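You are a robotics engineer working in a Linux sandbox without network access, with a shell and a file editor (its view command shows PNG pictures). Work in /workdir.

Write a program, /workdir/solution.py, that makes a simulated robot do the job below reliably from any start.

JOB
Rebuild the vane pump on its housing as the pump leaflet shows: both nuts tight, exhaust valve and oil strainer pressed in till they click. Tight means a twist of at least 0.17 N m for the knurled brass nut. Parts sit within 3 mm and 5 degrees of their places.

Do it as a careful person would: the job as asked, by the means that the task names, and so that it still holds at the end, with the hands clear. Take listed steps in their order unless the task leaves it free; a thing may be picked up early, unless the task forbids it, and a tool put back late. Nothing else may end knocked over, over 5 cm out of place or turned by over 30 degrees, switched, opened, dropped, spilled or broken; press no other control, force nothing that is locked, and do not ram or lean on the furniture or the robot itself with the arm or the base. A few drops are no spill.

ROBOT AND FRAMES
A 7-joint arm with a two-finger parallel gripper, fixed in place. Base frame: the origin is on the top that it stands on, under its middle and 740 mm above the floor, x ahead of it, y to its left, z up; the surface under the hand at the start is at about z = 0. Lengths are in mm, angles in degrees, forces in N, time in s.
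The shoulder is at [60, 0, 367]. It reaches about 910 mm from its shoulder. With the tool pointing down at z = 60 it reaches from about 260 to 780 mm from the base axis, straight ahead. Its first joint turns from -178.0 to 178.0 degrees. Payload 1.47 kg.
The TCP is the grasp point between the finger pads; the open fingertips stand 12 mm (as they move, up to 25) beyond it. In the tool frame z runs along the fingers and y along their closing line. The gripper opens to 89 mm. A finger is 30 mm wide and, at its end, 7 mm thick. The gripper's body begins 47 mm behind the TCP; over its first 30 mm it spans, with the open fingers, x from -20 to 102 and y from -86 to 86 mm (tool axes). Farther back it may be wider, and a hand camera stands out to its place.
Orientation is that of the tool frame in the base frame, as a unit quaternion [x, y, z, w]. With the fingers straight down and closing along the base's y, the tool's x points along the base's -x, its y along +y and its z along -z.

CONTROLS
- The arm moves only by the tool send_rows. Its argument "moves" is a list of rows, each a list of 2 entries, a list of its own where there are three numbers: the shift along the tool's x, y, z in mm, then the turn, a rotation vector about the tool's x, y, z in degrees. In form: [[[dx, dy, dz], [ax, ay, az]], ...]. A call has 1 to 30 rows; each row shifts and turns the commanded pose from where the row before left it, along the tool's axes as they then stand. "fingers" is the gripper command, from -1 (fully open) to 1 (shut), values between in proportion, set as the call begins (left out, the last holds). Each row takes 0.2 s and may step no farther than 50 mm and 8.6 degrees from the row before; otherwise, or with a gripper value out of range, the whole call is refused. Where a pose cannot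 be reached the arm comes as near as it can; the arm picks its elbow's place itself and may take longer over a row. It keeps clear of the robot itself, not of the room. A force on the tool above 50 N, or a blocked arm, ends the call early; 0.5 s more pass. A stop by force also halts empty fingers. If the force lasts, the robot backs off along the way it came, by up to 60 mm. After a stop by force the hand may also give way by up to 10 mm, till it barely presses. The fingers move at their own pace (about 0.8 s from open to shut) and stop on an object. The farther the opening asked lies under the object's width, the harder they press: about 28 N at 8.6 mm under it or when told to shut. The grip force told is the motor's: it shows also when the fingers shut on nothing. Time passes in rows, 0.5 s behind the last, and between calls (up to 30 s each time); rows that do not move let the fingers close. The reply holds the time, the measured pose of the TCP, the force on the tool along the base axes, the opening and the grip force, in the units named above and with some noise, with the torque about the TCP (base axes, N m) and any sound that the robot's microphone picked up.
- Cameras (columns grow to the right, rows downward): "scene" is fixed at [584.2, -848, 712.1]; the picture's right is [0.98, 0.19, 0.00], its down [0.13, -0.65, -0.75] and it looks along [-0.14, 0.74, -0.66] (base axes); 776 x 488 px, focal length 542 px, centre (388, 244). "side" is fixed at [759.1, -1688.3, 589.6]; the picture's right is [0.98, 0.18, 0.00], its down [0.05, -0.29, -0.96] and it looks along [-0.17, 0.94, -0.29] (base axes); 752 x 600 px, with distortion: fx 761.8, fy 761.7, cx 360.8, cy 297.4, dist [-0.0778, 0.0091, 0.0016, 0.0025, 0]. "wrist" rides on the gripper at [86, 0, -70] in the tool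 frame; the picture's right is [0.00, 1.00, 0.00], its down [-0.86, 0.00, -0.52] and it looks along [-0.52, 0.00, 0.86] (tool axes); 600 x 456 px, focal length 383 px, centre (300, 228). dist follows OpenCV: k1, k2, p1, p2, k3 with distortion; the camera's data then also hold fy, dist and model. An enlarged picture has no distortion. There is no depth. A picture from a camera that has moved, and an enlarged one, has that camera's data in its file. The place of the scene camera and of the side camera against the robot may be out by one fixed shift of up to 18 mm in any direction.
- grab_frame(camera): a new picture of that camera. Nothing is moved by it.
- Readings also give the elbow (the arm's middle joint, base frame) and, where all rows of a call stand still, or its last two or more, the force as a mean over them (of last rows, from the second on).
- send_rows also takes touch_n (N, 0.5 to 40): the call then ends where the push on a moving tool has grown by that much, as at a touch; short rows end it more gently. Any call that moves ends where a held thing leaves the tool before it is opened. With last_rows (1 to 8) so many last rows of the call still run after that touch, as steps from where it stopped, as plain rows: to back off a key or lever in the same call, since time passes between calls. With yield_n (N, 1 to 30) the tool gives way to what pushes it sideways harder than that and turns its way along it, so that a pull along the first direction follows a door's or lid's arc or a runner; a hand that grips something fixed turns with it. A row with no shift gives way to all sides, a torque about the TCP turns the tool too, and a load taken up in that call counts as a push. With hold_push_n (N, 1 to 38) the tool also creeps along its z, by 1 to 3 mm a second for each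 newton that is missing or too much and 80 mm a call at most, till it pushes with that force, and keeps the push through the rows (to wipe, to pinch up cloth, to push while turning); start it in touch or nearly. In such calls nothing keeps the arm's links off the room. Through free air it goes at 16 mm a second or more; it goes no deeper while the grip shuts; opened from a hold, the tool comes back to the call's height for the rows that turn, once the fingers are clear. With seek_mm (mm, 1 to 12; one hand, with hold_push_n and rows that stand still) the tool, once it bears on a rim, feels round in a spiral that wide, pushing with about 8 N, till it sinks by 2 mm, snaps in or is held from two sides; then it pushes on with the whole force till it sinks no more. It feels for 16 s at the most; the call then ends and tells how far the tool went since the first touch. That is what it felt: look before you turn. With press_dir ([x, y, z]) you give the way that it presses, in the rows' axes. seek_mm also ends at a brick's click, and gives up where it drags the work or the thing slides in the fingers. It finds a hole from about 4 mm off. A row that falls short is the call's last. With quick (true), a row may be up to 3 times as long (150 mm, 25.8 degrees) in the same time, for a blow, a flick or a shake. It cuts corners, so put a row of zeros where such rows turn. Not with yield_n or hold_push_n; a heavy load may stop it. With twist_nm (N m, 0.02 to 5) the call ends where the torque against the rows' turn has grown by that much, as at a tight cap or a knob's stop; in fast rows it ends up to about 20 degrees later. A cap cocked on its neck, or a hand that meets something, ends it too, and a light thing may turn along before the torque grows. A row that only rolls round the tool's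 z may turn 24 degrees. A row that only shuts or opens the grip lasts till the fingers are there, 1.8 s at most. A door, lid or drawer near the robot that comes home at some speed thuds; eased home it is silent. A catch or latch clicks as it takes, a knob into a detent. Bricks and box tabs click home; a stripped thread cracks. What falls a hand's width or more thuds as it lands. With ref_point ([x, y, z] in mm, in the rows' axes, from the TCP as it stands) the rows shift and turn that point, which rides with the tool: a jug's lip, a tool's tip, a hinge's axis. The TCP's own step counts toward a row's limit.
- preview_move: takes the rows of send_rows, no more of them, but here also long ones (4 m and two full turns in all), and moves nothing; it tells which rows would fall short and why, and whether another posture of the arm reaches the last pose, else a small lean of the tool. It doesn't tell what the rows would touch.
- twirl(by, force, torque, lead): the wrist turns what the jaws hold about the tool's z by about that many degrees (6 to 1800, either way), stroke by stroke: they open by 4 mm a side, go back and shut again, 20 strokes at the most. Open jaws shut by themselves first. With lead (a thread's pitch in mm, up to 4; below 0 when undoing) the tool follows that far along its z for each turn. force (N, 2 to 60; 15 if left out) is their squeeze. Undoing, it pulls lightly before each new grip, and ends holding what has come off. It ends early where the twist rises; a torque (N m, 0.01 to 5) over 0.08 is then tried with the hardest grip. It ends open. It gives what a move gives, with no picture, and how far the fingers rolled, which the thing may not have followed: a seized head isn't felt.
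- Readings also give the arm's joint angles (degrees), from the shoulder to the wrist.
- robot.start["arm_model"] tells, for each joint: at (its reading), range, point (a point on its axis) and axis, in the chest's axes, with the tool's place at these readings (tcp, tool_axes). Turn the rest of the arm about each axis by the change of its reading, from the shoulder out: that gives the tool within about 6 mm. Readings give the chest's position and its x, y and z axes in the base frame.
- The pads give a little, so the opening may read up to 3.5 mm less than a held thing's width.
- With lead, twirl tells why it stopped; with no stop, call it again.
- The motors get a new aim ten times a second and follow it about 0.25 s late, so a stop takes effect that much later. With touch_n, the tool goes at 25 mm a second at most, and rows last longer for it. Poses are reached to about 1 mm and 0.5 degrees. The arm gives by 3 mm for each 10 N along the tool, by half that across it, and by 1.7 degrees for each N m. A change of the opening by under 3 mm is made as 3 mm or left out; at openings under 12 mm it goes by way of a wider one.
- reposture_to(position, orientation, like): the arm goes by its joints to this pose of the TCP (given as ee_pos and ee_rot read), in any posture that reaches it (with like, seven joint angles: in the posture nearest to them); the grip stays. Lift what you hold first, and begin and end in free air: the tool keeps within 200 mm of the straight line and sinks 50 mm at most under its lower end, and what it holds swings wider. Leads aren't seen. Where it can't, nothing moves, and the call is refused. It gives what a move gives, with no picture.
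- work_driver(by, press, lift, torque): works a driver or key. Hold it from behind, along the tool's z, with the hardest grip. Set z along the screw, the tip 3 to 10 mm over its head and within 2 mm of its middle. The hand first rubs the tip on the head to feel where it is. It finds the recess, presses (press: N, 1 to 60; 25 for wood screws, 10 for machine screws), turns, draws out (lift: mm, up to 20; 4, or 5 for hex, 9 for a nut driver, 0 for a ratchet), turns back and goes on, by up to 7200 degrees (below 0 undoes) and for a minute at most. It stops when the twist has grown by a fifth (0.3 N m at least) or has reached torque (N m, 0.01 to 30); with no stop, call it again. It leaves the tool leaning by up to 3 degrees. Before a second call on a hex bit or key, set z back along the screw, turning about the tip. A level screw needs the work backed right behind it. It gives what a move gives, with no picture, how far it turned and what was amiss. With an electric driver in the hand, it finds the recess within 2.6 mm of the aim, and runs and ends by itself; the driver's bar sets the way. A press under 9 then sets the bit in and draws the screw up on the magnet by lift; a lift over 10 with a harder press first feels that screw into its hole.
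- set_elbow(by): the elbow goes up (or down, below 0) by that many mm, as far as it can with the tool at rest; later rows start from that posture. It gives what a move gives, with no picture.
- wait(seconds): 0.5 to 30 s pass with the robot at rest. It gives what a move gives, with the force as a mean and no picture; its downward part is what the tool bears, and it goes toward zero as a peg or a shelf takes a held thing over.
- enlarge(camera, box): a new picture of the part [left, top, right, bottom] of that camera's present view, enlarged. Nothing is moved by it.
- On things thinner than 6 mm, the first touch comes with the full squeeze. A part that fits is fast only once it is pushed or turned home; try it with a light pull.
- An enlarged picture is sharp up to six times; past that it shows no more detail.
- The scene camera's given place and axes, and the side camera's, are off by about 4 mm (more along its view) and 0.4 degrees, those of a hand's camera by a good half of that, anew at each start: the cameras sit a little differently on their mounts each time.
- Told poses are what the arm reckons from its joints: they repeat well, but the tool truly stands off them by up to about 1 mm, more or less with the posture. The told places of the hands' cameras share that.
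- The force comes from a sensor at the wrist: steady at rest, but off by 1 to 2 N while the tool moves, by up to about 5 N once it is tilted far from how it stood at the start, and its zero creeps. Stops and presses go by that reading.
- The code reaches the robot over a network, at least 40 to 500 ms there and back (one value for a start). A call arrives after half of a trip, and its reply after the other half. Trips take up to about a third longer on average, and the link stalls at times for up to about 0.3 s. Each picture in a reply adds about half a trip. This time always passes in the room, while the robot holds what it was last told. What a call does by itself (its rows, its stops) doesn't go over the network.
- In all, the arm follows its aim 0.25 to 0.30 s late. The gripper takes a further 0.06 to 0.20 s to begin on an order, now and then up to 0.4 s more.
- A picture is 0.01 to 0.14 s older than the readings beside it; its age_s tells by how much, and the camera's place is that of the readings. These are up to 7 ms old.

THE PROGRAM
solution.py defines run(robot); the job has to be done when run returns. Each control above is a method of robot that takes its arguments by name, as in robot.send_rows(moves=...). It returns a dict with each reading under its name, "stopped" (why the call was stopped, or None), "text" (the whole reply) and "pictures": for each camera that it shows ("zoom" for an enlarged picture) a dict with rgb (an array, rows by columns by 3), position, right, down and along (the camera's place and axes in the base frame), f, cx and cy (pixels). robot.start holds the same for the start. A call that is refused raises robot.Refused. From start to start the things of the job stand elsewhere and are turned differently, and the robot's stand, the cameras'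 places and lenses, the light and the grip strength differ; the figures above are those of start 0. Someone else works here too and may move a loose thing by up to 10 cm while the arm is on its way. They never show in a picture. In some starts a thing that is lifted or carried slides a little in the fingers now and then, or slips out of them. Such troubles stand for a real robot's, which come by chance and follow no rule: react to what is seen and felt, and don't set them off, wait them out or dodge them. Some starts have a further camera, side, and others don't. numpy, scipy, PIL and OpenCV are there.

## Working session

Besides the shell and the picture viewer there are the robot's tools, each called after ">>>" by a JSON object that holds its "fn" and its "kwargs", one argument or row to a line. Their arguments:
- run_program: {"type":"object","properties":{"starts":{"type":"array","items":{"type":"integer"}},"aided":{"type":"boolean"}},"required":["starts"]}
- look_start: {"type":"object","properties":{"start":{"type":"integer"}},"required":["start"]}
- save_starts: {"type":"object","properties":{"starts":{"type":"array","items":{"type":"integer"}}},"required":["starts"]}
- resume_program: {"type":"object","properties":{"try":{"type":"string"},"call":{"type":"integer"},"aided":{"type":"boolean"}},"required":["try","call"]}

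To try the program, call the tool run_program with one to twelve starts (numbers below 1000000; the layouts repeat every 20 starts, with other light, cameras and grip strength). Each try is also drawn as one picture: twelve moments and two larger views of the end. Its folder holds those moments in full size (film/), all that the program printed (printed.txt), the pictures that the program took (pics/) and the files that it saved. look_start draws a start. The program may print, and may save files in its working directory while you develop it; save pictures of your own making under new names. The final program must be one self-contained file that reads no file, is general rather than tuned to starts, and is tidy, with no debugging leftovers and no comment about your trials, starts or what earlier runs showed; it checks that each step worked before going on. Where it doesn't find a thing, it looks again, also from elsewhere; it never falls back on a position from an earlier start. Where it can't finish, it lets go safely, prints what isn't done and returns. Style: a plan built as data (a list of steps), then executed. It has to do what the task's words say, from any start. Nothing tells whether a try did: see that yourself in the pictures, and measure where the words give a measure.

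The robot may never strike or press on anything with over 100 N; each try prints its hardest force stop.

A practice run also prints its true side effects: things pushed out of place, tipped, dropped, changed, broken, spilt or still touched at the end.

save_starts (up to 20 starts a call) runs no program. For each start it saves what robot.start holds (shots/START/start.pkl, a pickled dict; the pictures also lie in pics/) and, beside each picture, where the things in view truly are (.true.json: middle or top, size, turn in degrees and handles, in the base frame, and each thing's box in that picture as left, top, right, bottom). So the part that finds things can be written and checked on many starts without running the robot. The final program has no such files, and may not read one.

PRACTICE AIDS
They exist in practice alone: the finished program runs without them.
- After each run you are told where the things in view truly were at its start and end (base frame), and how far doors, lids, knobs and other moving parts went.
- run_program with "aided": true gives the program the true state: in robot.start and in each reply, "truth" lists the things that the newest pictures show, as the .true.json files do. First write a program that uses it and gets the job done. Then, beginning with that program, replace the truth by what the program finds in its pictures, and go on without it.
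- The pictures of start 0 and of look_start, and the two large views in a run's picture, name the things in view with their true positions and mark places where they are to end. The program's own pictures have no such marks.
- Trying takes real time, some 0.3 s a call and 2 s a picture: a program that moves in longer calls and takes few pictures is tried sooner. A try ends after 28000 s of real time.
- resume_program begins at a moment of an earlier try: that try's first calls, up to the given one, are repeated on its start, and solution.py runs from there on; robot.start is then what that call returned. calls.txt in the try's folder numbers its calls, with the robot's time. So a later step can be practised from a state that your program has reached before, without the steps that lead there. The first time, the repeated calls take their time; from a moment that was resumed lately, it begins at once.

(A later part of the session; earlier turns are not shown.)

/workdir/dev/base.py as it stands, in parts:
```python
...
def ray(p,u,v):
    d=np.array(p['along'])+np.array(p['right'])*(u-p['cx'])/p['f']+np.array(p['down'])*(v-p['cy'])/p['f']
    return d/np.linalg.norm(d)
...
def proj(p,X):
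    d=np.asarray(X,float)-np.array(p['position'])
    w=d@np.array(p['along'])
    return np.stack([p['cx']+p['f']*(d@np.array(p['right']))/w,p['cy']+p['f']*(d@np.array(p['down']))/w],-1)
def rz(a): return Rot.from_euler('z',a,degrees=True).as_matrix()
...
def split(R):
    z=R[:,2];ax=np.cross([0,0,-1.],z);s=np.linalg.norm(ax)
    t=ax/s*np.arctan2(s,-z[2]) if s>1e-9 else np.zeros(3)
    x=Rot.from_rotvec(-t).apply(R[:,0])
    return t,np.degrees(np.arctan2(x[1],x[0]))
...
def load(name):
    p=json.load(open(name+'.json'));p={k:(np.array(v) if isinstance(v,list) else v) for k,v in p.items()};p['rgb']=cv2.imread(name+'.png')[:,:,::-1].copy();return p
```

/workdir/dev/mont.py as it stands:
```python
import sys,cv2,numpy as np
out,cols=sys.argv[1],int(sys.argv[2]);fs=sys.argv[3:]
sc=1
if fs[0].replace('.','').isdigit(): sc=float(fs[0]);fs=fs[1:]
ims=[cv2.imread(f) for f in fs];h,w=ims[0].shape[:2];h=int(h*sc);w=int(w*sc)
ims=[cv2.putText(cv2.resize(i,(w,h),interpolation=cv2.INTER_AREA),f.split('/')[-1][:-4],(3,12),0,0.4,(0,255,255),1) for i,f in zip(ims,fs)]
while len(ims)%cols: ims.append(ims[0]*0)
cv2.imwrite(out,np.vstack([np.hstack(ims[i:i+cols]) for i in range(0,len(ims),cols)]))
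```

View /workdir/v/a.png

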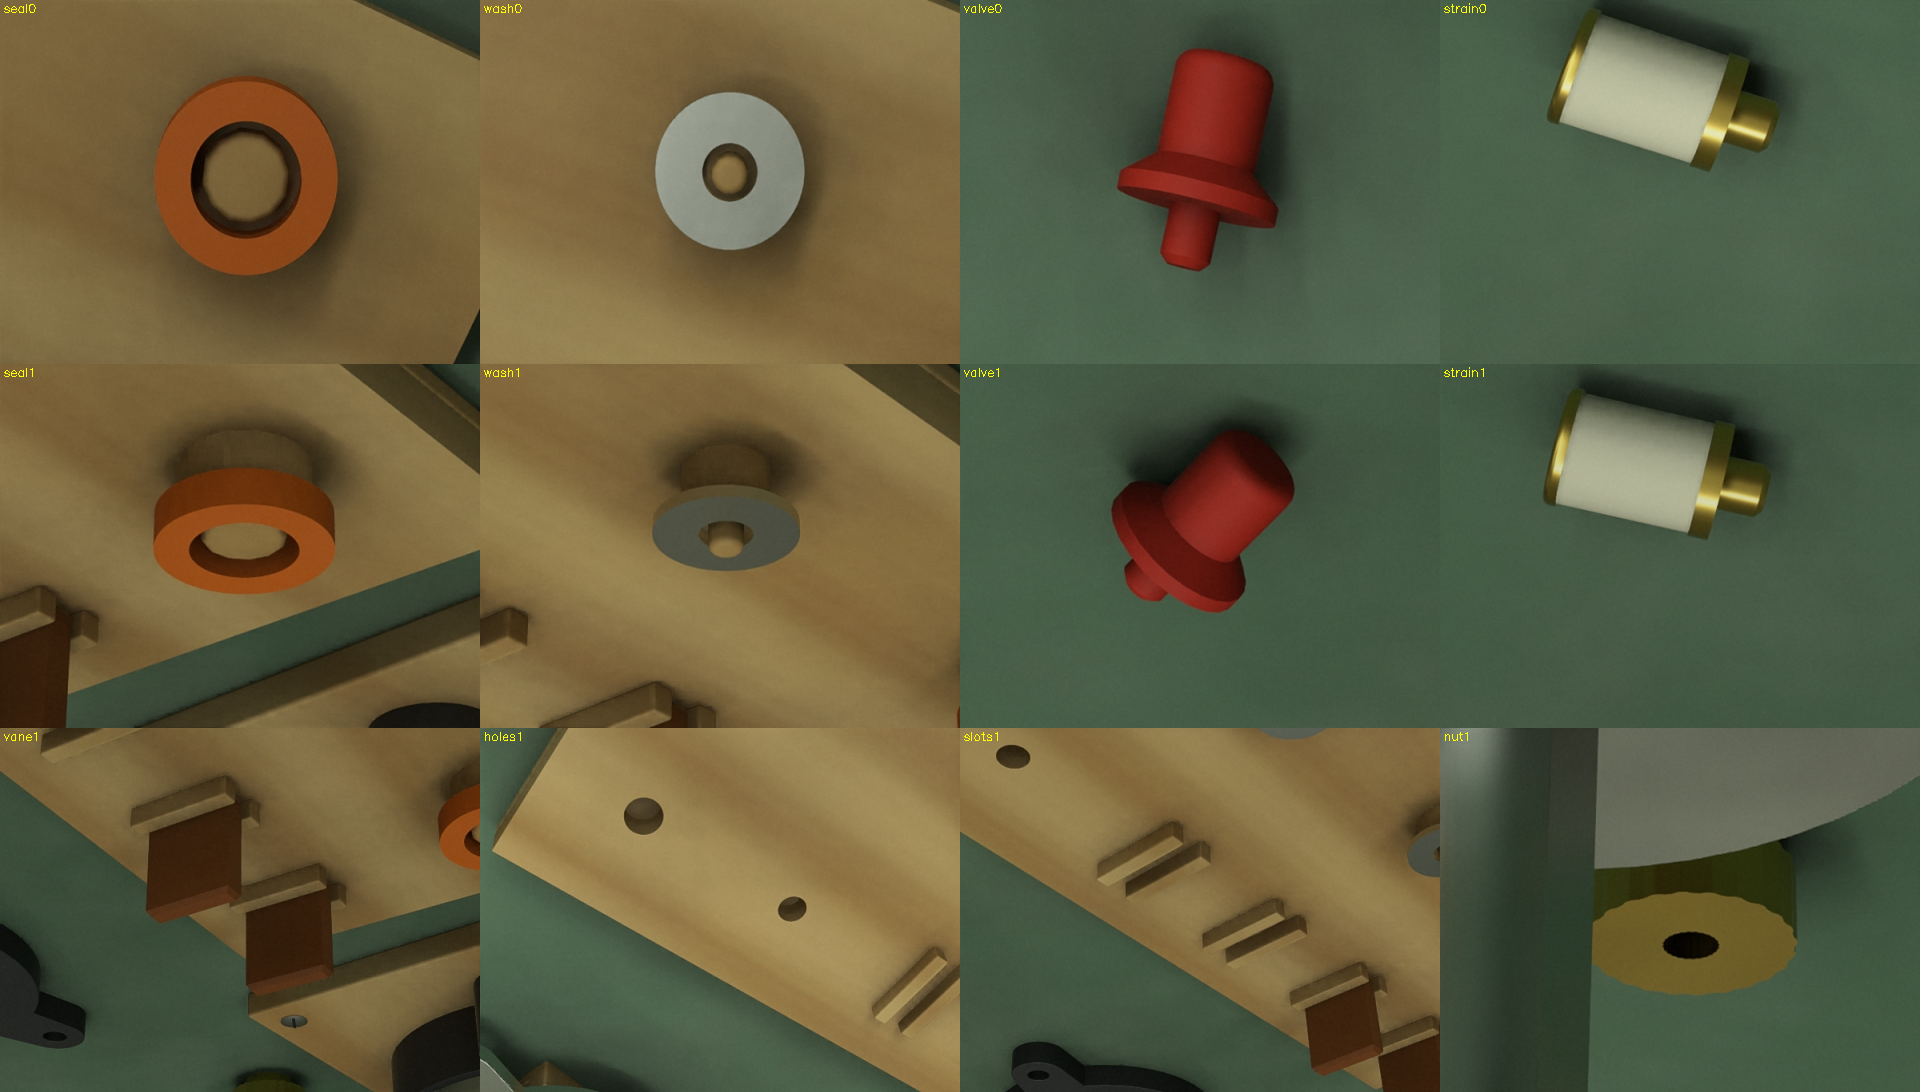

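View /workdir/v/b.png

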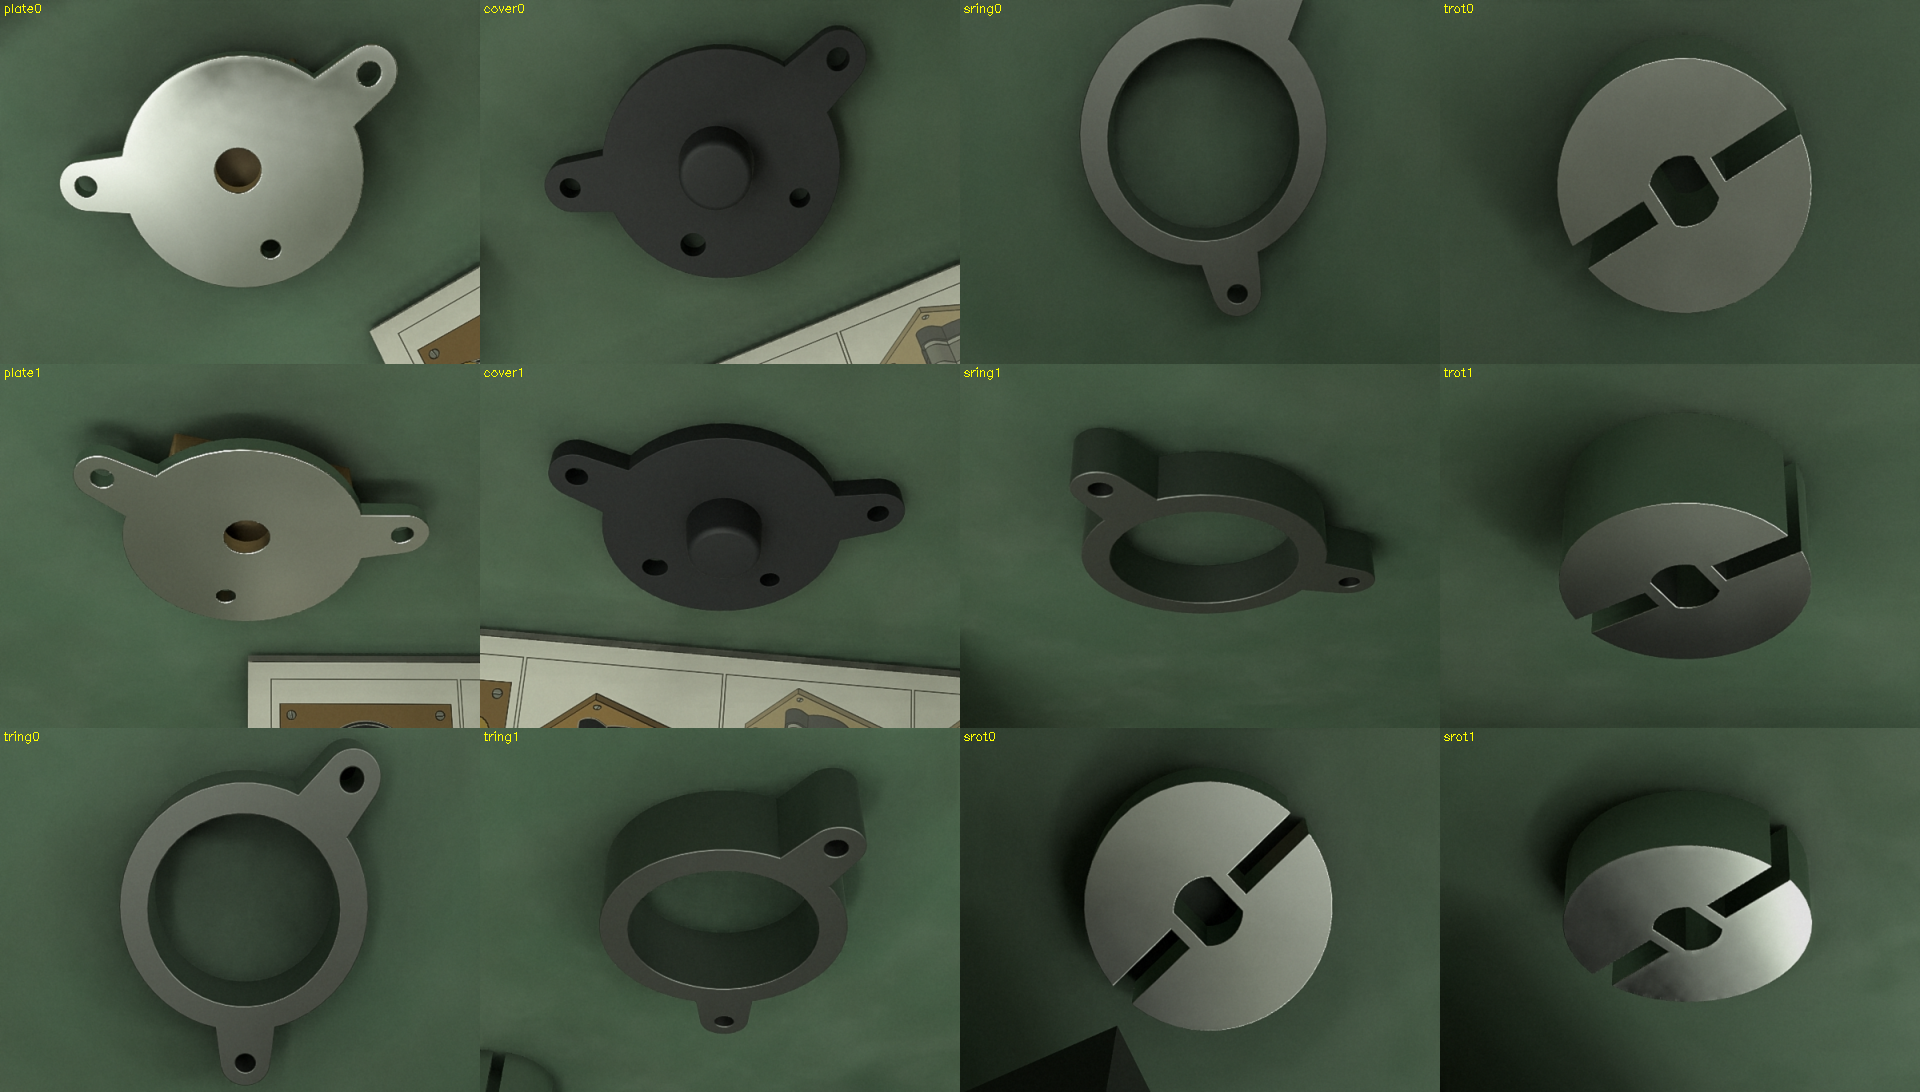

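View /workdir/v/c.png

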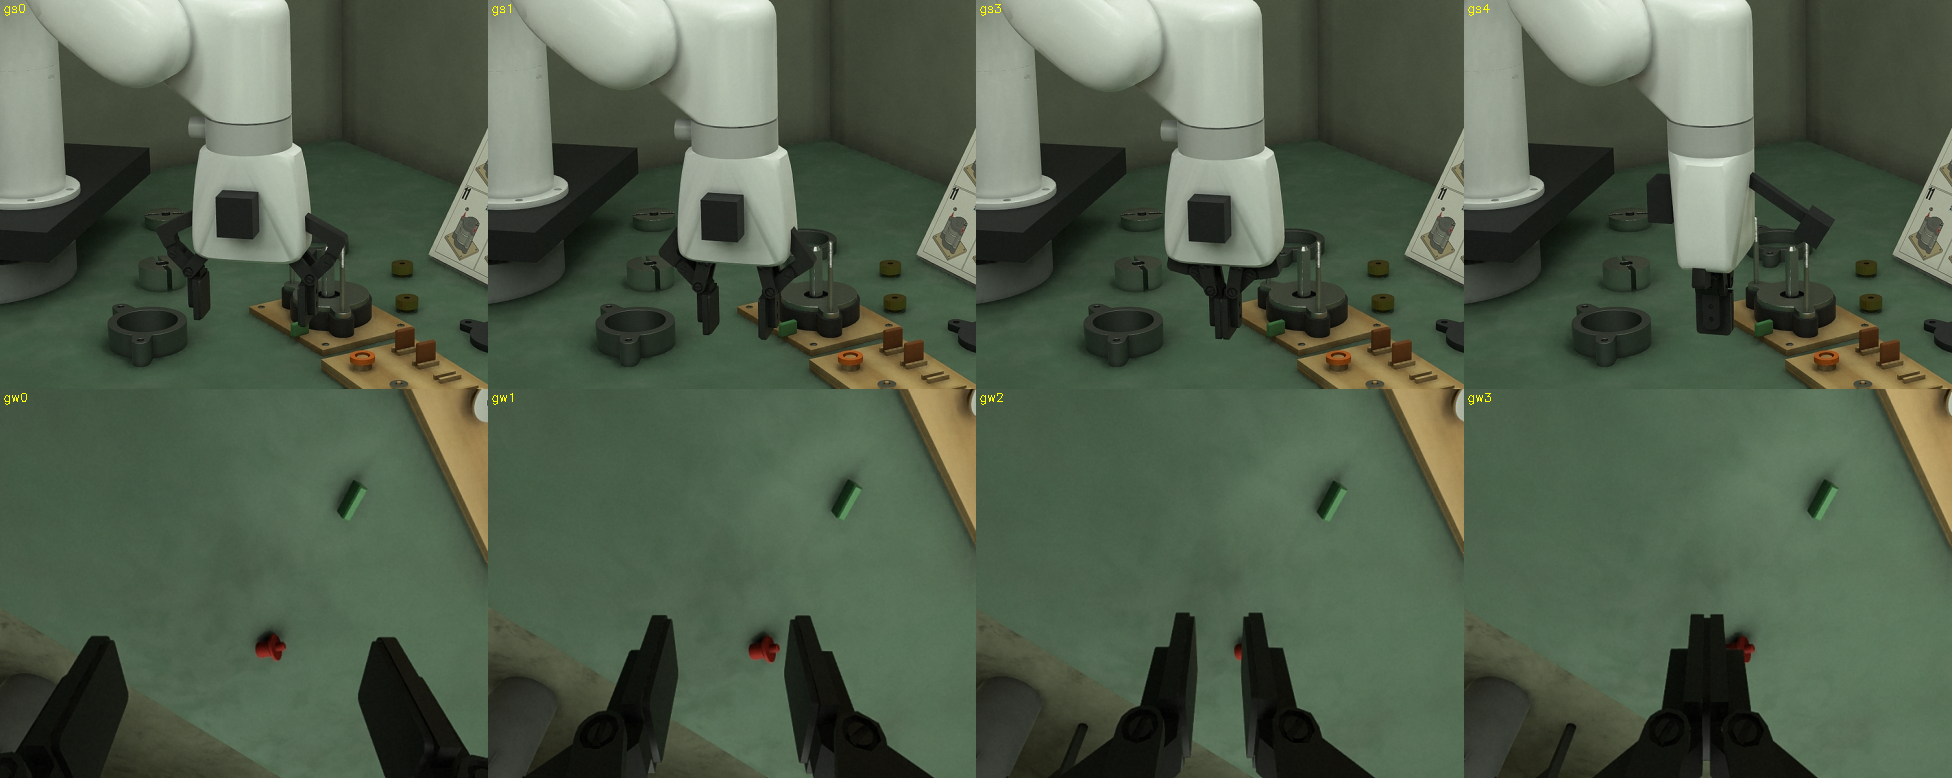

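```bash
cd /workdir
cat > dev/rect.py <<'EOF'
import sys;sys.path.insert(0,'/workdir/dev')
from base import *
def rect(p,o,ex,ey,hx,hy,s,tick=10):
    xs=np.arange(-hx,hx,1/s);ys=np.arange(hy,-hy,-1/s)
    X=np.array(o)+xs[None,:,None]*np.array(ex)+ys[:,None,None]*np.array(ey)
    uv=proj(p,X).astype(np.float32)-0.5
    im=cv2.remap(p['rgb'][:,:,::-1],uv[...,0],uv[...,1],cv2.INTER_CUBIC)
    im=(255*(im/255.)**0.6).astype(np.uint8);ov=im.copy()
    for x in range(-(hx//tick)*tick,hx,tick): cv2.line(ov,(int((x+hx)*s),0),(int((x+hx)*s),9999),(0,255,255) if x else (0,0,255),1)
    for y in range(-(hy//tick)*tick,hy,tick): cv2.line(ov,(0,int((hy-y)*s)),(9999,int((hy-y)*s)),(0,255,255) if y else (0,0,255),1)
    return cv2.addWeighted(im,.75,ov,.25,0)
def tri(obs):
    A=np.zeros((3,3));b=np.zeros(3)
    for p,u,v in obs:
        d=ray(p,u+.5,v+.5);M=np.eye(3)-np.outer(d,d);A+=M;b+=M@p['position']
    return np.linalg.solve(A,b)
if __name__=='__main__':
    H=[load(f'/workdir/runs/004_start1/H{k}') for k in range(5)]
    print('studA',tri([(H[0],59,179),(H[1],74,371),(H[3],521,407),(H[4],535,316)]))
    print('studB',tri([(H[0],451,160),(H[1],446,362),(H[3],168,419),(H[4],150,338)]))
    print('shaft',tri([(H[0],261,210),(H[1],266,320),(H[3],339,320),(H[4],336,265)]))
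    print('recess',tri([(H[0],268,184),(H[1],270,174),(H[3],334,234),(H[4],331,254)]))
    print('corner',tri([(H[0],472,14),(H[3],153,326),(H[4],138,405)]),tri([(H[0],57,35),(H[3],524,311),(H[4],536,384)]),tri([(H[0],85,340),(H[3],546,33),(H[4],522,78)]),tri([(H[0],477,323),(H[3],109,56),(H[4],119,100)]))
EOF
python3 dev/rect.py
```

```text
studA [ 457.44731889 -123.50303679  107.56724214]
studB [386.30130664 -52.20339081 107.27925366]
shaft [432.40938754 -77.38917675  84.13595177]
recess [431.9415674  -78.07928408  30.27951094]
corner [339.17713699 -64.12505455   1.32363763] [ 446.27904462 -171.44515057    1.94367157] [528.22140354 -89.43080696   1.77774696] [421.31992053  17.61286912   2.62124948]
```

```bash
cd /workdir && python3 - <<'EOF'
import sys;sys.path.insert(0,'dev')
from rect import *
M=[];T=[]
for s in range(20):
    d=pickle.load(open(f'shots/{s}/start.pkl','rb'));p=d['pictures']['wrist'];R=Rot.from_quat(d['ee_rot']).as_matrix()
    M.append(R.T@np.array([p['right'],p['down'],p['along']]).T);T.append(R.T@(p['position']-d['ee_pos']))
print(np.mean(M,0).round(4),np.mean(T,0),np.std(T,0))
R='runs/005_start1/'
def top(n,c,yaw,hx,hy,s,t=10): return rect(load(R+n),c,rz(yaw)[:,0],rz(yaw)[:,1],hx,hy,s,t)
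a=[top('cover0',[628,-90,8-5],-48,64,48,5),top('tring0',[259,-169,26-5],-60,64,48,5),top('srot0',[156,216,16-5],20,32,24,10,5)]
e=rz(-152)
b=[top('valve0',[444,-434,9-5],-152+28,16,12,20,2),top('strain0',[781,-318,3],-48,32,24,10,2),top('vane0',[531,-168,37-5],41,16,12,20,2)]
cv2.imwrite('v/a.png',np.vstack([np.hstack(a),np.hstack(b)]))
EOF
```

```text
[[ 1.000e-04 -8.557e-01 -5.175e-01]
 [ 1.000e+00  2.000e-04 -2.000e-04]
 [ 2.000e-04 -5.175e-01  8.557e-01]] [ 8.54370347e+01 -5.30153650e-02 -7.06767479e+01] [0.43500165 0.62580436 0.15243492]
```

View /workdir/v/a.png

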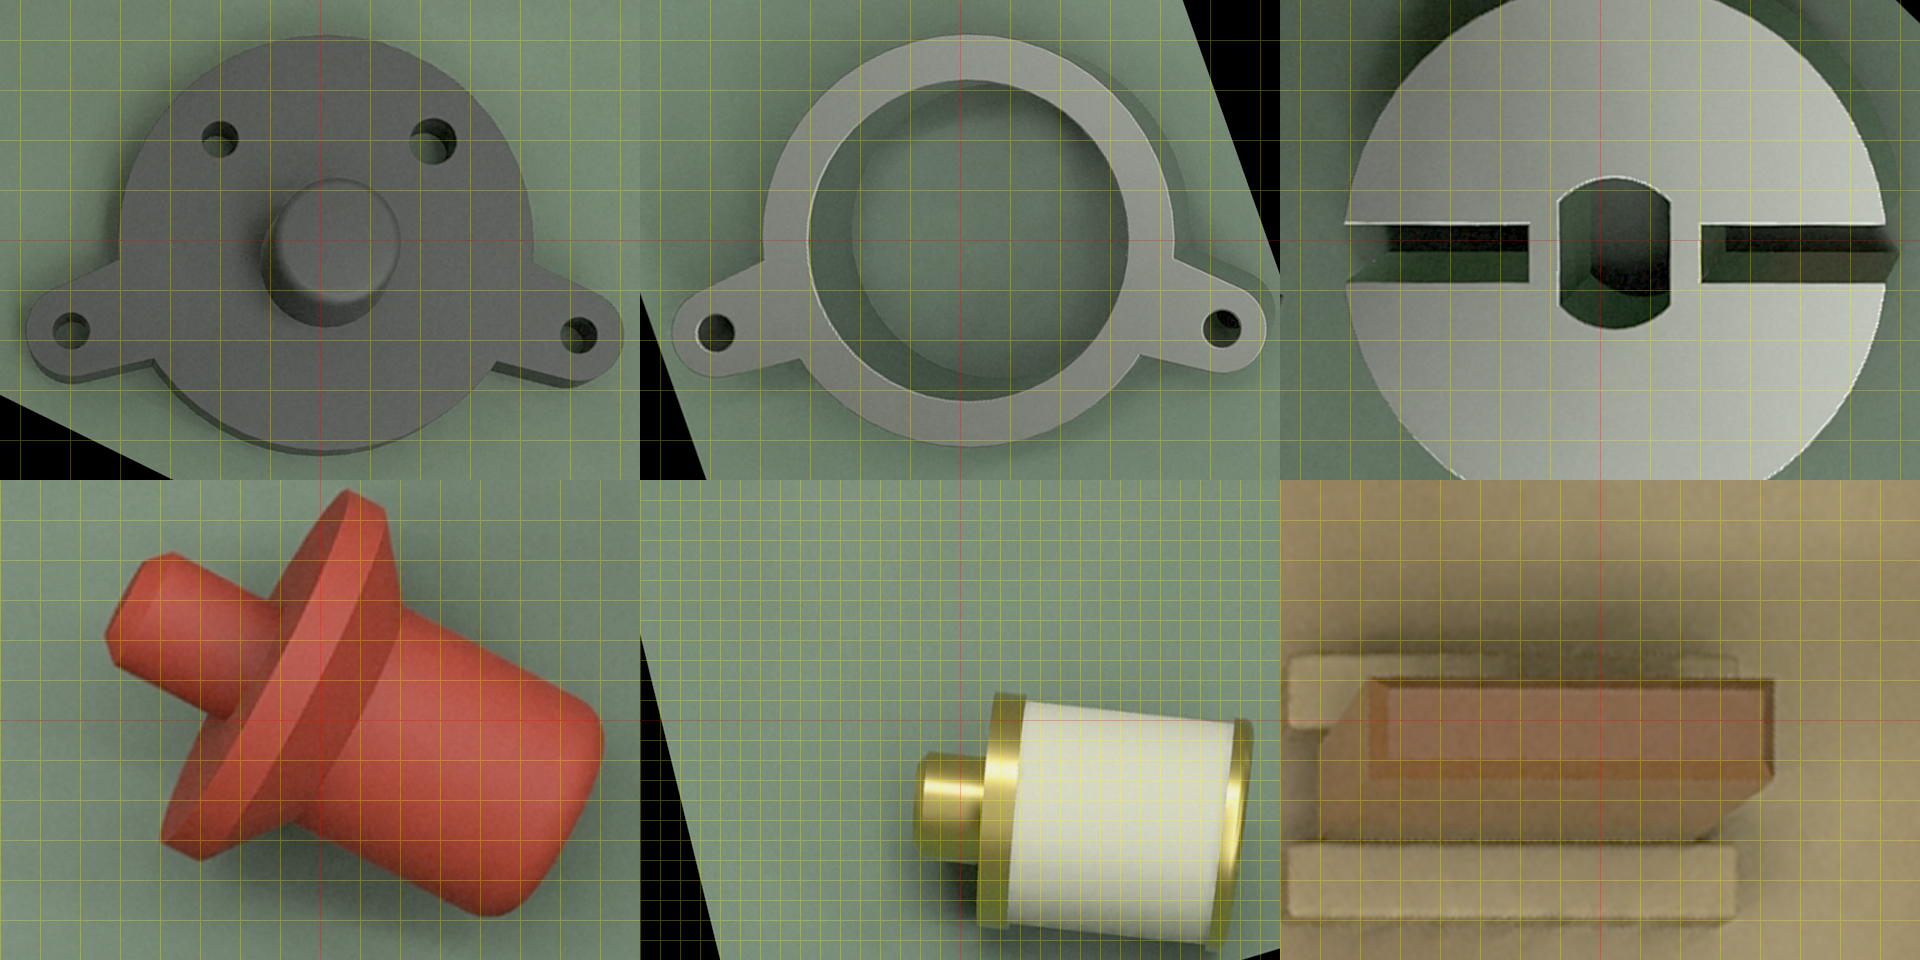

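```bash
cd /workdir && mkdir -p src && cat > src/a_geom.py <<'EOF'
"""Rebuilds the vane pump on its housing.

Lengths are in mm, angles in degrees, forces in N. A pose is a 4 x 4 matrix.
"""
import cv2
import numpy as np
from scipy import ndimage
from scipy.optimize import least_squares
from scipy.spatial.transform import Rotation

# ---------------------------------------------------------------- geometry

EX, EY, EZ = np.eye(3)


def unit(v):
    return v / (np.linalg.norm(v, axis=-1, keepdims=True) + 1e-12)


def wrap(angle, period=360.0):
    return (angle + period / 2) % period - period / 2


def turn(vector):
    """Rotation matrix of a rotation vector."""
    return cv2.Rodrigues(np.radians(np.asarray(vector, float)))[0]


def turn_vector(matrix):
    return Rotation.from_matrix(matrix[:3, :3]).as_rotvec(degrees=True)


def swing(a, b):
    """Rotation vector of the shortest turn from direction a to direction b."""
    axis = np.cross(a, b)
    if np.linalg.norm(axis) < 1e-9 and a @ b < 0:
        return 180 * unit(np.cross(a, EX if abs(a[0]) < 0.7 else EY))
    return unit(axis) * np.degrees(np.arctan2(np.linalg.norm(axis), a @ b))


def angle_between(a, b):
    return float(np.linalg.norm(swing(a, b)))


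def bearing(v):
    return float(np.degrees(np.arctan2(v[1], v[0])))


def pose(position=(0, 0, 0), rotation=None, yaw=0.0):
    out = np.eye(4)
    out[:3, :3] = turn(EZ * yaw) if rotation is None else rotation
    out[:3, 3] = position
    return out


def inverse(frame):
    return pose(-frame[:3, :3].T @ frame[:3, 3], frame[:3, :3].T)


def carry(frame, points):
    return np.asarray(points, float) @ frame[:3, :3].T + frame[:3, 3]


def shifted(frame, offset):
    return pose(frame[:3, 3] + offset, frame[:3, :3])


def nudged(frame, change):
    """The frame shifted by change[:3] and turned about its origin by change[3:]."""
    return pose(frame[:3, 3] + change[:3], turn(change[3:]) @ frame[:3, :3])


EOF
cat > src/b_shapes.py <<'EOF'
# ---------------------------------------------------------------- solids

def arc(centre, radius, start=0.0, end=360.0):
    count = int(max(abs(end - start) / 11, np.radians(abs(end - start)) * radius / 2.1)) + 1
    angles = np.radians(np.linspace(start, end, count, endpoint=False))
    return np.asarray(centre, float) + radius * np.stack([np.cos(angles), np.sin(angles)], 1)


def polar(radius, angle):
    return radius * np.array([np.cos(np.radians(angle)), np.sin(np.radians(angle))])


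def line(a, b, step=1.45):
    return np.linspace(a, b, int(np.linalg.norm(np.subtract(b, a)) / step) + 1, endpoint=False)


def rectangle(half_x, half_y, centre=(0, 0), step=1.45):
    corners = np.array([(-1, -1), (1, -1), (1, 1), (-1, 1)]) * (half_x, half_y) + centre
    return np.vstack([line(a, b, step) for a, b in zip(corners, np.roll(corners, -1, 0))])


def at_height(points, z):
    return np.column_stack([points, np.broadcast_to(z, len(points))])


def loop_edges(loop, z):
    ahead = np.roll(loop, -1, 0)
    return at_height((loop + ahead) / 2, z), at_height(unit(ahead - loop), 0.0)


def join_edges(edges):
    if not edges:
        return np.zeros((0, 3)), np.zeros((0, 3))
    return np.vstack([e[0] for e in edges]), np.vstack([e[1] for e in edges])


class Prism:
    """An outline (first loop) with holes (other loops), drawn out along z."""
    GRID = 0.25

    def __init__(self, loops, low, high, foot=False, corners=()):
        self.loops, self.low, self.high = loops, low, high
        self.corner = loops[0].min(0) - 1
        self.mask = None
        edges = [loop_edges(loop, high) for loop in loops]
        if foot:
            edges.append(loop_edges(loops[0], low))
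        for x, y in corners:
            points = line((x, y, low + 1.0), (x, y, high - 0.5))
            edges.append((points, np.tile(EZ, (len(points), 1))))
        self.fixed_edges = join_edges(edges)

    def edges(self, eye):
        return self.fixed_edges

    def inside(self, points):
        if self.mask is None:
            width, height = ((self.loops[0].max(0) + 1 - self.corner) / self.GRID).astype(int)
            mask = np.zeros((height, width), np.uint8)
            cv2.fillPoly(mask, [np.int32((p - self.corner) / self.GRID * 8) for p in self.loops], 1, shift=3)
            self.mask = cv2.erode(mask, np.ones((3, 3), np.uint8)).astype(bool)
        cell = np.rint((points[..., :2] - self.corner) / self.GRID).astype(int)
        rows, columns = self.mask.shape
        within = self.mask[cell[..., 1].clip(0, rows - 1), cell[..., 0].clip(0, columns - 1)]
        return within & (points[..., 2] > self.low + 0.05) & (points[..., 2] < self.high - 0.05)

    def skin(self):
        """Points on the outer wall."""
        heights = np.linspace(self.low, self.high, int((self.high - self.low) / 5) + 2)
        return np.vstack([at_height(self.loops[0], z) for z in heights])


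class Lathe:
    """A round solid with a profile of (radius, z) from the bottom up; rims are its sharp circles."""

    def __init__(self, profile, rims=(), centre=(0, 0), flanks=True):
        self.profile = np.array(profile, float)
        self.centre = np.array([*centre, 0.0])
        self.flanks = flanks
        self.rims = []
        for radius, z in rims:
            ring = arc((0, 0), radius)
            self.rims.append((at_height(ring + centre, z), at_height(unit(ring[:, ::-1] * (-1, 1)), 0.0)))

    def edges(self, eye):
        edges = list(self.rims)
        eye = eye - self.centre
        for (r0, z0), (r1, z1) in zip(self.profile, self.profile[1:]):
            if not self.flanks or z1 - z0 < 0.9:
                continue
            cosine = (r0 + (r1 - r0) / (z1 - z0) * (eye[2] - z0)) / (np.hypot(*eye[:2]) + 1e-9)
            if abs(cosine) > 0.97:
                continue
            count = min(int((z1 - z0) / 0.93) + 1, 16)
            part = (np.arange(count)[:, None] + 0.5) / count
            for side in (-1, 1):
                way = polar(1, bearing(eye) + side * np.degrees(np.arccos(cosine)))
                a, b = np.array([*(r0 * way), z0]), np.array([*(r1 * way), z1])
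                edges.append((self.centre + a + part * (b - a), np.tile(unit(b - a), (count, 1))))
        return join_edges(edges)

    def inside(self, points):
        local = points - self.centre
        radius = np.interp(local[..., 2], self.profile[:, 1], self.profile[:, 0], 0, 0)
        ends = (local[..., 2] > self.profile[0, 1] + 0.05) & (local[..., 2] < self.profile[-1, 1] - 0.05)
        return ends & (np.hypot(local[..., 0], local[..., 1]) < radius - 0.1)

    def skin(self):
        rings = np.vstack([line(a, b, 5.0) for a, b in zip(self.profile, self.profile[1:])] + [self.profile[-1]])
        return np.vstack([at_height(arc(self.centre[:2], r)[::2], z) for r, z in rings])


class Shape:
    """A rigid thing made of solids."""
    STEPS = np.concatenate([np.arange(0.4, 8, 0.6), np.arange(8, 40, 1.6), np.arange(40, 130, 4.0)])

    def __init__(self, *solids):
        self.solids = solids
        self.skin = np.vstack([solid.skin() for solid in solids])
        self.middle = (self.skin.min(0) + self.skin.max(0)) / 2
        self.radius = np.linalg.norm(self.skin - self.middle, axis=1).max()

    def edges(self, eye):
        return join_edges([solid.edges(eye) for solid in self.solids])

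    def inside(self, points):
        return np.any([solid.inside(points) for solid in self.solids], 0)

    def hides(self, points, eye):
        """For each point, whether this shape lies between it and the eye."""
        rays = points[:, None] + unit(eye - points)[:, None] * self.STEPS[:, None]
        return self.inside(rays).any(1)


EOF
cat > dev/measure.py <<'EOF'
import sys;sys.path.insert(0,'/workdir/dev')
from base import load
exec(open('/workdir/src/a_geom.py').read());exec(open('/workdir/src/b_shapes.py').read())
def eared(g):
    R=g['R'];c=np.array([0,g['ecc']]);e=np.array([g['ex'],g['ey']]);r=g['er']
    up=c+polar(R,g['a1']);lo=c+polar(R,g['a2'])
    def tang(p,s):
        d=p-e;return bearing(d)+s*np.degrees(np.arccos(r/np.linalg.norm(d)))
    t1=wrap(tang(up,-1));t2=wrap(tang(lo,1))
    half=np.vstack([arc(c,R,-90,g['a2']),line(lo,e+polar(r,t2)),arc(e,r,t2,t1),line(e+polar(r,t1),up),arc(c,R,g['a1'],90)])
    return np.vstack([half,[c+(0,R)],half[:0:-1]*(-1,1)])
def earholes(g,k): return [arc((s*g['ex'],g['ey']),g[k]) for s in(-1,1)]
def dd(r,f):
    a=np.degrees(np.arccos(f/r));h=np.vstack([line(polar(r,-a),polar(r,a),.9),arc((0,0),r,a,180-a)]);return np.vstack([h,-h])
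def rotor(g,h):
    R=g['rR'];w=g['sw'];a=np.degrees(np.arcsin(w/R));i=g['si']
    hf=np.vstack([line(polar(R,-a),(i,-w)),line((i,-w),(i,w)),line((i,w),polar(R,a)),arc((0,0),R,a,180-a)])
    return Shape(Prism([np.vstack([hf,-hf]),dd(g['hr'],g['hf'])],0,h))
def hous(g):
    st=[Lathe([(g['str'],g['hz']),(g['str'],g['stz']-g['stc']),(g['stt'],g['stz'])],[(g['stt'],g['stz'])],(s*g['ex'],g['ey'])) for s in(-1,1)]
    return Shape(Prism([eared(g),arc((0,0),g['rec'])],8,g['hz']),Prism([rectangle(g['bx'],g['by'],(0,g['bc']),5.3)],0,8),Prism([dd(g['shr'],g['shf'])],g['hz'],g['shz']),
      Lathe([(g['cr0'],g['shz']),(g['cr1'],g['shz']+g['ch'])],[(g['cr1'],g['shz']+g['ch'])]),*st)
M=dict(hous=hous,trot=lambda g:rotor(g,26),srot=lambda g:rotor(g,16),
 tring=lambda g:Shape(Prism([eared(g),arc((0,g['ecc']),g['bore'])]+earholes(g,'eh'),0,26)),
 sring=lambda g:Shape(Prism([eared(g),arc((0,g['ecc']),g['bore'])]+earholes(g,'eh'),0,16)),
 plate=lambda g:Shape(Prism([eared(g),arc((0,0),g['ph']),arc((g['px'],g['py']),g['pr'])]+earholes(g,'ehp'),0,6)),
 cover=lambda g:Shape(Prism([eared(g),arc((g['vx'],g['vy']),g['vr']),arc((g['sx'],g['sy']),g['sr'])]+earholes(g,'ehc'),0,g['ct'],foot=True),Lathe([(g['br'],g['ct']),(g['br'],20),(g['br']-2,22)])),
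 seal=lambda g:Shape(Lathe([(g['so'],0),(g['so'],g['sh'])],[(g['so'],0),(g['so'],g['sh']),(g['sin'],g['sh'])])),
 wash=lambda g:Shape(Lathe([(g['wo'],0),(g['wo'],2)],[(g['wo'],2),(g['wi'],2)],flanks=False)),
 nut=lambda g:Shape(Lathe([(g['no'],5),(g['no'],15)],[(g['no'],15),(g['ni'],15)],flanks=False)),
 valve=lambda g:Shape(Lathe([(g['v0'],-g['vl']),(g['v1'],-g['vl']+g['vc']),(g['v1'],-.001),(g['v2'],0),(g['v2'],g['vz1']),(g['v3'],g['vz2']),(g['v3'],g['vz3']-1.5),(g['v3']-.45,g['vz3']-.45),(g['v3']-1.5,g['vz3'])],[(g['v0'],-g['vl']),(g['v2'],0),(g['v2'],g['vz1']),(g['v3'],g['vz2']),(g['v3']-.45,g['vz3']-.45)])),
 strain=lambda g:Shape(Lathe([(g['t0'],-g['tl']),(g['t1'],-g['tl']+1.2),(g['t1'],-.001),(g['t2'],0),(g['t2'],g['tz1']),(g['t3'],g['tz1']+.001),(g['t3'],g['tz2']),(g['t2'],g['tz2']+.001),(g['t2'],g['tz3']-1),(g['t2']-.7,g['tz3'])],[(g['t0'],-g['tl']),(g['t2'],0),(g['t2'],g['tz1']),(g['t2'],g['tz2']),(g['t2']-.7,g['tz3'])])),
)
g0=dict(R=40.5,ecc=4,ex=50,ey=-14,er=9,a1=-6,a2=-33.5,bore=31.5,eh=3.6,ehp=3.6,ehc=3.6,rR=27,sw=2.9,si=8.5,hr=7.5,hf=5.5,str=3,hz=36,stz=113,stc=2.5,stt=1.8,rec=12.8,bx=75,by=57.5,bc=0,shr=7,shf=5,shz=85,cr0=5,cr1=3,ch=5,
 ph=8,px=0,py=30,pr=3.5,vx=-21,vy=24,vr=3.6,sx=21,sy=24,sr=4.6,ct=8,br=12.5,so=12.5,sin=7.5,sh=6,wo=9,wi=3.3,no=12.3,ni=3.2,
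 v0=2.2,v1=3.2,vl=7,vc=1.2,v2=10,vz1=2,vz2=5,v3=6,vz3=17,t0=3.2,t1=4.2,tl=7,t2=9,t3=8.5,tz1=3,tz2=20,tz3=22)
def lying(c,head,tilt,mid):
    R=turn(EZ*head)@turn(EY*tilt);return pose(np.array(c)-R[:,2]*mid,R)
def cen(c,yaw): return pose(c,yaw=yaw)@pose((0,-4,0))
P0=dict(hous=pose((432.2,-77.7,0),yaw=-45.05),trot=pose((219,7,0),yaw=-55),srot=pose((156,216,0),yaw=20),tring=cen((259,-169,0),-60),sring=cen((365,153,0),-69),plate=cen((727,-216,12),-62),cover=cen((628,-90,0),-48),
 seal=pose((496,-218,20)),wash=pose((542,-271,20)),nut=pose((508,-23,0)),valve=lying((444,-434,9),-152,106,5))
if __name__=='__main__':
    from base import onz
    for k in range(3):
        p=load(f'/workdir/runs/005_start1/strain{k}');print(p['position'],p['f'],p['cx'],p['cy'],p['along'])
    from rect import tri
    A,B=load('/workdir/runs/005_start1/strain0'),load('/workdir/runs/005_start1/strain1')
    print(tri([(A,334/.8,128/.8),(B,328/.8,128/.8)]),tri([(A,128/.8,64/.8),(B,120/.8,82/.8)]))
EOF
python3 dev/measure.py
```

```text
[ 627.5 -452.5  243.6] 2418.4 934.7 -138.3 [ 0.2392  0.4554 -0.8576]
[ 627.  -445.9  229.3] 2359.5 709.8 -43.1 [ 0.3495  0.4509 -0.8213]
[ 676.7 -174.3  193.1] 2107.8 297.2 239.0 [ 0.418  -0.5729 -0.705 ]
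[ 770.20404539 -321.33105138    5.18471851] [ 792.23370514 -345.27214618    0.92569945]
```

```bash
cd /workdir && cat > dev/fitdims.py <<'EOF'
exec(open('/workdir/dev/measure.py').read().split("if __name__")[0])
import glob
class V:
    def __init__(s,p):
        s.T=pose(p['position'],Rotation.from_matrix(np.array([p['right'],p['down'],p['along']]).T).as_matrix());s.f=p['f'];s.c=np.array([p['cx'],p['cy']])-.5
        s.rgb=p['rgb'];s.im=cv2.GaussianBlur(np.sqrt(p['rgb'].astype(np.float32)+8),(0,0),0.8)
    def cam(s,c): return s.T@pose(c[:3],turn(c[3:]))
    def pr(s,X,c):
        L=carry(inverse(s.cam(c)),X);return L[:,:2]/L[:,2:]*s.f+s.c
def search(v,uv,n,L):
    t=n[:,::-1]*(-1,1);off=np.arange(-L-1,L+1.1,1.)
    g=(uv[:,None,None]+off[None,:,None,None]*n[:,None,None]+np.array([-2,-1,0,1,2])[None,None,:,None]*t[:,None,None]).astype(np.float32)
    pr=cv2.remap(v.im,g[...,0].reshape(len(uv),-1),g[...,1].reshape(len(uv),-1),cv2.INTER_LINEAR,borderMode=cv2.BORDER_REPLICATE).reshape(len(uv),len(off),5,3).mean(2)
    d=np.linalg.norm(pr[:,2:]-pr[:,:-2],axis=2);o=off[1:-1]
    pk=(d>=np.roll(d,1,1))&(d>=np.roll(d,-1,1));pk[:,[0,-1]]=0
    k=(np.minimum(d,2.5)*pk*np.exp(-.5*(o/(.6*L))**2)).argmax(1).clip(1,len(o)-2);i=np.arange(len(uv))
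    a,b,c=d[i,k-1],d[i,k],d[i,k+1]
    return o[k]+np.clip(.5*(a-c)/(a-2*b+c-1e-9),-.5,.5),b*pk[i,k]
P0['strain']=lying((781,-333,9),-47.4,90,7.5)
views={n:[V(load(f[:-5])) for f in sorted(glob.glob(f'/workdir/runs/005_start1/{n}?.json'))] for n in M}
views['hous']+=[V(load(f'/workdir/runs/004_start1/H{k}')) for k in range(5)]
del views['nut'][1]
def mk(n,g):
    s=M[n](g)
    if n=='hous':
        p=s.solids[2];R=turn(EZ*g['sha']);p.fixed_edges=tuple(e@R.T for e in p.fixed_edges)
    return s
g=dict(g0,sha=8);cam=np.zeros(6);cam[2]=-5;P=dict(P0)
dv={n:np.zeros((len(views[n]),3)) for n in M}
def draw(n):
    out=[]
    for j,v in enumerate(views[n]):
        s=mk(n,g);T=shifted(P[n],dv[n][j]);eye=carry(inverse(T),v.cam(cam)[:3,3]);X,_=s.edges(eye);X=X[~s.hides(X,eye)]
        im=(255*(v.rgb[:,:,::-1]/255.)**.7).astype(np.uint8).copy()
        for u in v.pr(carry(T,X),cam): cv2.circle(im,tuple(np.int32(u*16)),20,(0,255,255),-1,cv2.LINE_AA,4)
        cv2.imwrite(f'/workdir/v/fit_{n}{j}.png',im)
def run(n,L,keys,fitcam,free,sig=.5):
    obs=[];s=mk(n,g)
    for j,v in enumerate(views[n]):
        T=shifted(P[n],dv[n][j]);eye=carry(inverse(T),v.cam(cam)[:3,3]);X,Tg=s.edges(eye)
        uv=v.pr(carry(T,X),cam);t=unit(v.pr(carry(T,X+.1*Tg),cam)-uv);nn=t[:,::-1]*(1,-1)
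        o,w=search(v,uv,nn,L);ok=~s.hides(X,eye)&(w>.35)&(uv>3).all(1)&(uv<(597,453)).all(1)
        obs.append((v,eye,ok,uv+o[:,None]*nn,nn,np.minimum(w,1.5)/1.5))
    nk=len(keys);nv=len(obs)
    def un(x):
        d=np.zeros(6);d[free]=x[:len(free)];y=x[len(free):]
        return nudged(P[n],d),dict(g,**{k:g[k]+a for k,a in zip(keys,y)}),dv[n]+y[nk:nk+3*nv].reshape(-1,3),cam+(y[nk+3*nv:] if fitcam else 0)
    def res(x):
        T,gg,d,c=un(x);ss=mk(n,gg) if np.any(x[len(free):len(free)+nk]) else s;r=[]
        for j,(v,eye,ok,q,nn,w) in enumerate(obs):
            r.append((((v.pr(carry(shifted(T,d[j]),ss.edges(eye)[0]),c)-q)*nn).sum(1)*w)[ok])
        return np.concatenate(r+[d.ravel()/sig*2,c*.1])
    N=len(free)+nk+3*nv+6*fitcam;r0=res(np.zeros(N));J=np.stack([(res(np.eye(N)[i]*1e-5)-r0)/1e-5 for i in range(N)],1)
    x=np.zeros(N)
    for it in range(12):
        r=r0+J@x;w=1/(1+(r/max(.6,L*.5*.75**it))**2);w[-3*nv-6:]=1
        x=np.linalg.solve((J*w[:,None]).T@J+np.eye(N)*.05,-(J*w[:,None]).T@r0)
    P[n],gg,dv[n],cam[:]=un(x);g.update(gg);return np.median(abs(r))
K=dict(hous='R ecc ex ey er a1 a2 str hz stz stt rec bx by bc shr shf shz cr1 ch sha',trot='rR sw si hr hf',srot='rR sw si hr hf',tring='R ex ey er a1 a2 bore eh',sring='R ex ey er a1 a2 bore eh',plate='R ecc ex ey er ph px py pr ehp',cover='R ex ey er a1 a2 vx vy vr sx sy sr ehc ct br',seal='so sin sh',wash='wo wi',nut='no ni',valve='v0 v1 vl v2 vz1 vz2 v3 vz3',strain='t0 t1 tl t2 t3 tz1 tz2 tz3')
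for n in M:
    ks=K[n].split();free=[0,1,2,3,4,5] if n in('valve','strain') else [0,1,2,5]
    for L in(30,25,20,14): run(n,L,[],n=='hous',free,.3)
    for L in(20,14,10,6,4,3,3): e=run(n,L,ks,n=='hous',free)
    print(n,round(e,2),P[n][:3,3].round(2),turn_vector(P[n]).round(1),' '.join(f'{k}={g[k]:.2f}' for k in ks),'dv',abs(dv[n]).max().round(2))
    if n=='hous': print(cam.round(2),dv[n].round(2).tolist())
    draw(n)
EOF
time python3 dev/fitdims.py; python3 dev/mont.py v/a.png 3 v/fit_{hous0,hous5,cover1,valve0,strain2,nut1}.png
```

```text
hous 0.18 [ 4.3173e+02 -7.8100e+01 -4.2000e-01] [  0.   0. -45.] R=40.90 ecc=3.73 ex=50.10 ey=-14.00 er=8.91 a1=-5.32 a2=-34.49 str=2.89 hz=34.28 stz=111.15 stt=2.00 rec=13.15 bx=74.98 by=57.47 bc=2.34 shr=7.06 shf=5.08 shz=84.98 cr1=2.99 ch=4.08 sha=0.12 dv 0.29
[ 0.9   0.89 -0.97 -0.23 -0.27 -0.07] [[-0.1, -0.03, -0.2], [-0.04, 0.05, -0.13], [-0.23, 0.04, 0.01], [-0.04, 0.2, 0.09], [0.06, -0.16, -0.18], [0.1, -0.09, 0.29], [-0.03, -0.01, -0.07], [0.13, 0.13, -0.01], [0.23, -0.25, 0.26], [-0.18, 0.27, 0.03], [0.12, -0.15, -0.08]]
trot 0.15 [ 2.1912e+02  6.6800e+00 -7.0000e-02] [  0.    0.  -55.2] rR=27.02 sw=2.90 si=8.58 hr=7.49 hf=5.42 dv 0.31
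srot 0.14 [1.5688e+02 2.1512e+02 1.4000e-01] [ 0.  0. 20.] rR=27.00 sw=2.85 si=8.56 hr=7.48 hf=5.45 dv 0.19
tring 0.26 [ 256.56 -171.55    0.27] [  0.    0.  -59.6] R=40.75 ex=50.03 ey=-14.07 er=8.83 a1=-5.18 a2=-34.11 bore=31.64 eh=3.65 dv 0.29
sring 0.2 [3.6159e+02 1.5146e+02 2.2000e-01] [  0.    0.  -69.4] R=40.76 ex=50.06 ey=-14.03 er=8.83 a1=-4.94 a2=-34.18 bore=31.69 eh=3.64 dv 0.26
plate 0.19 [ 724.03 -218.28   11.91] [  0.    0.  -61.7] R=40.83 ecc=3.81 ex=50.12 ey=-14.00 er=8.81 ph=7.88 px=-0.03 py=31.06 pr=3.52 ehp=3.73 dv 0.57
cover 0.13 [ 6.2575e+02 -9.3520e+01  1.8000e-01] [  0.    0.  -48.5] R=41.02 ex=50.16 ey=-14.03 er=8.99 a1=-5.10 a2=-34.28 vx=-21.07 vy=24.05 vr=3.57 sx=21.05 sy=24.04 sr=4.56 ehc=3.60 ct=7.70 br=12.58 dv 0.46
seal 0.1 [ 496.7  -218.04   20.29] [0. 0. 0.] so=12.45 sin=7.55 sh=5.65 dv 0.48
wash 0.08 [ 542.45 -270.96   19.67] [ 0.  0. -0.] wo=9.06 wi=3.34 dv 0.2
nut 0.24 [ 5.0836e+02 -2.3350e+01  1.3000e-01] [ 0.  0. -0.] no=12.57 ni=3.33 dv 0.03
valve 0.13 [ 448.88 -432.65   10.05] [128.1  32.  -96.1] v0=2.09 v1=3.13 vl=7.04 v2=9.78 vz1=2.05 vz2=5.04 v3=6.00 vz3=16.85 dv 0.17
strain 0.15 [ 774.62 -327.17    8.79] [ 42.2  82.3 -42.3] t0=3.13 t1=4.11 tl=7.01 t2=9.01 t3=8.52 tz1=3.07 tz2=23.08 tz3=23.13 dv 0.26
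real	0m7.612s
user	0m8.745s
sys	0m0.345s
```

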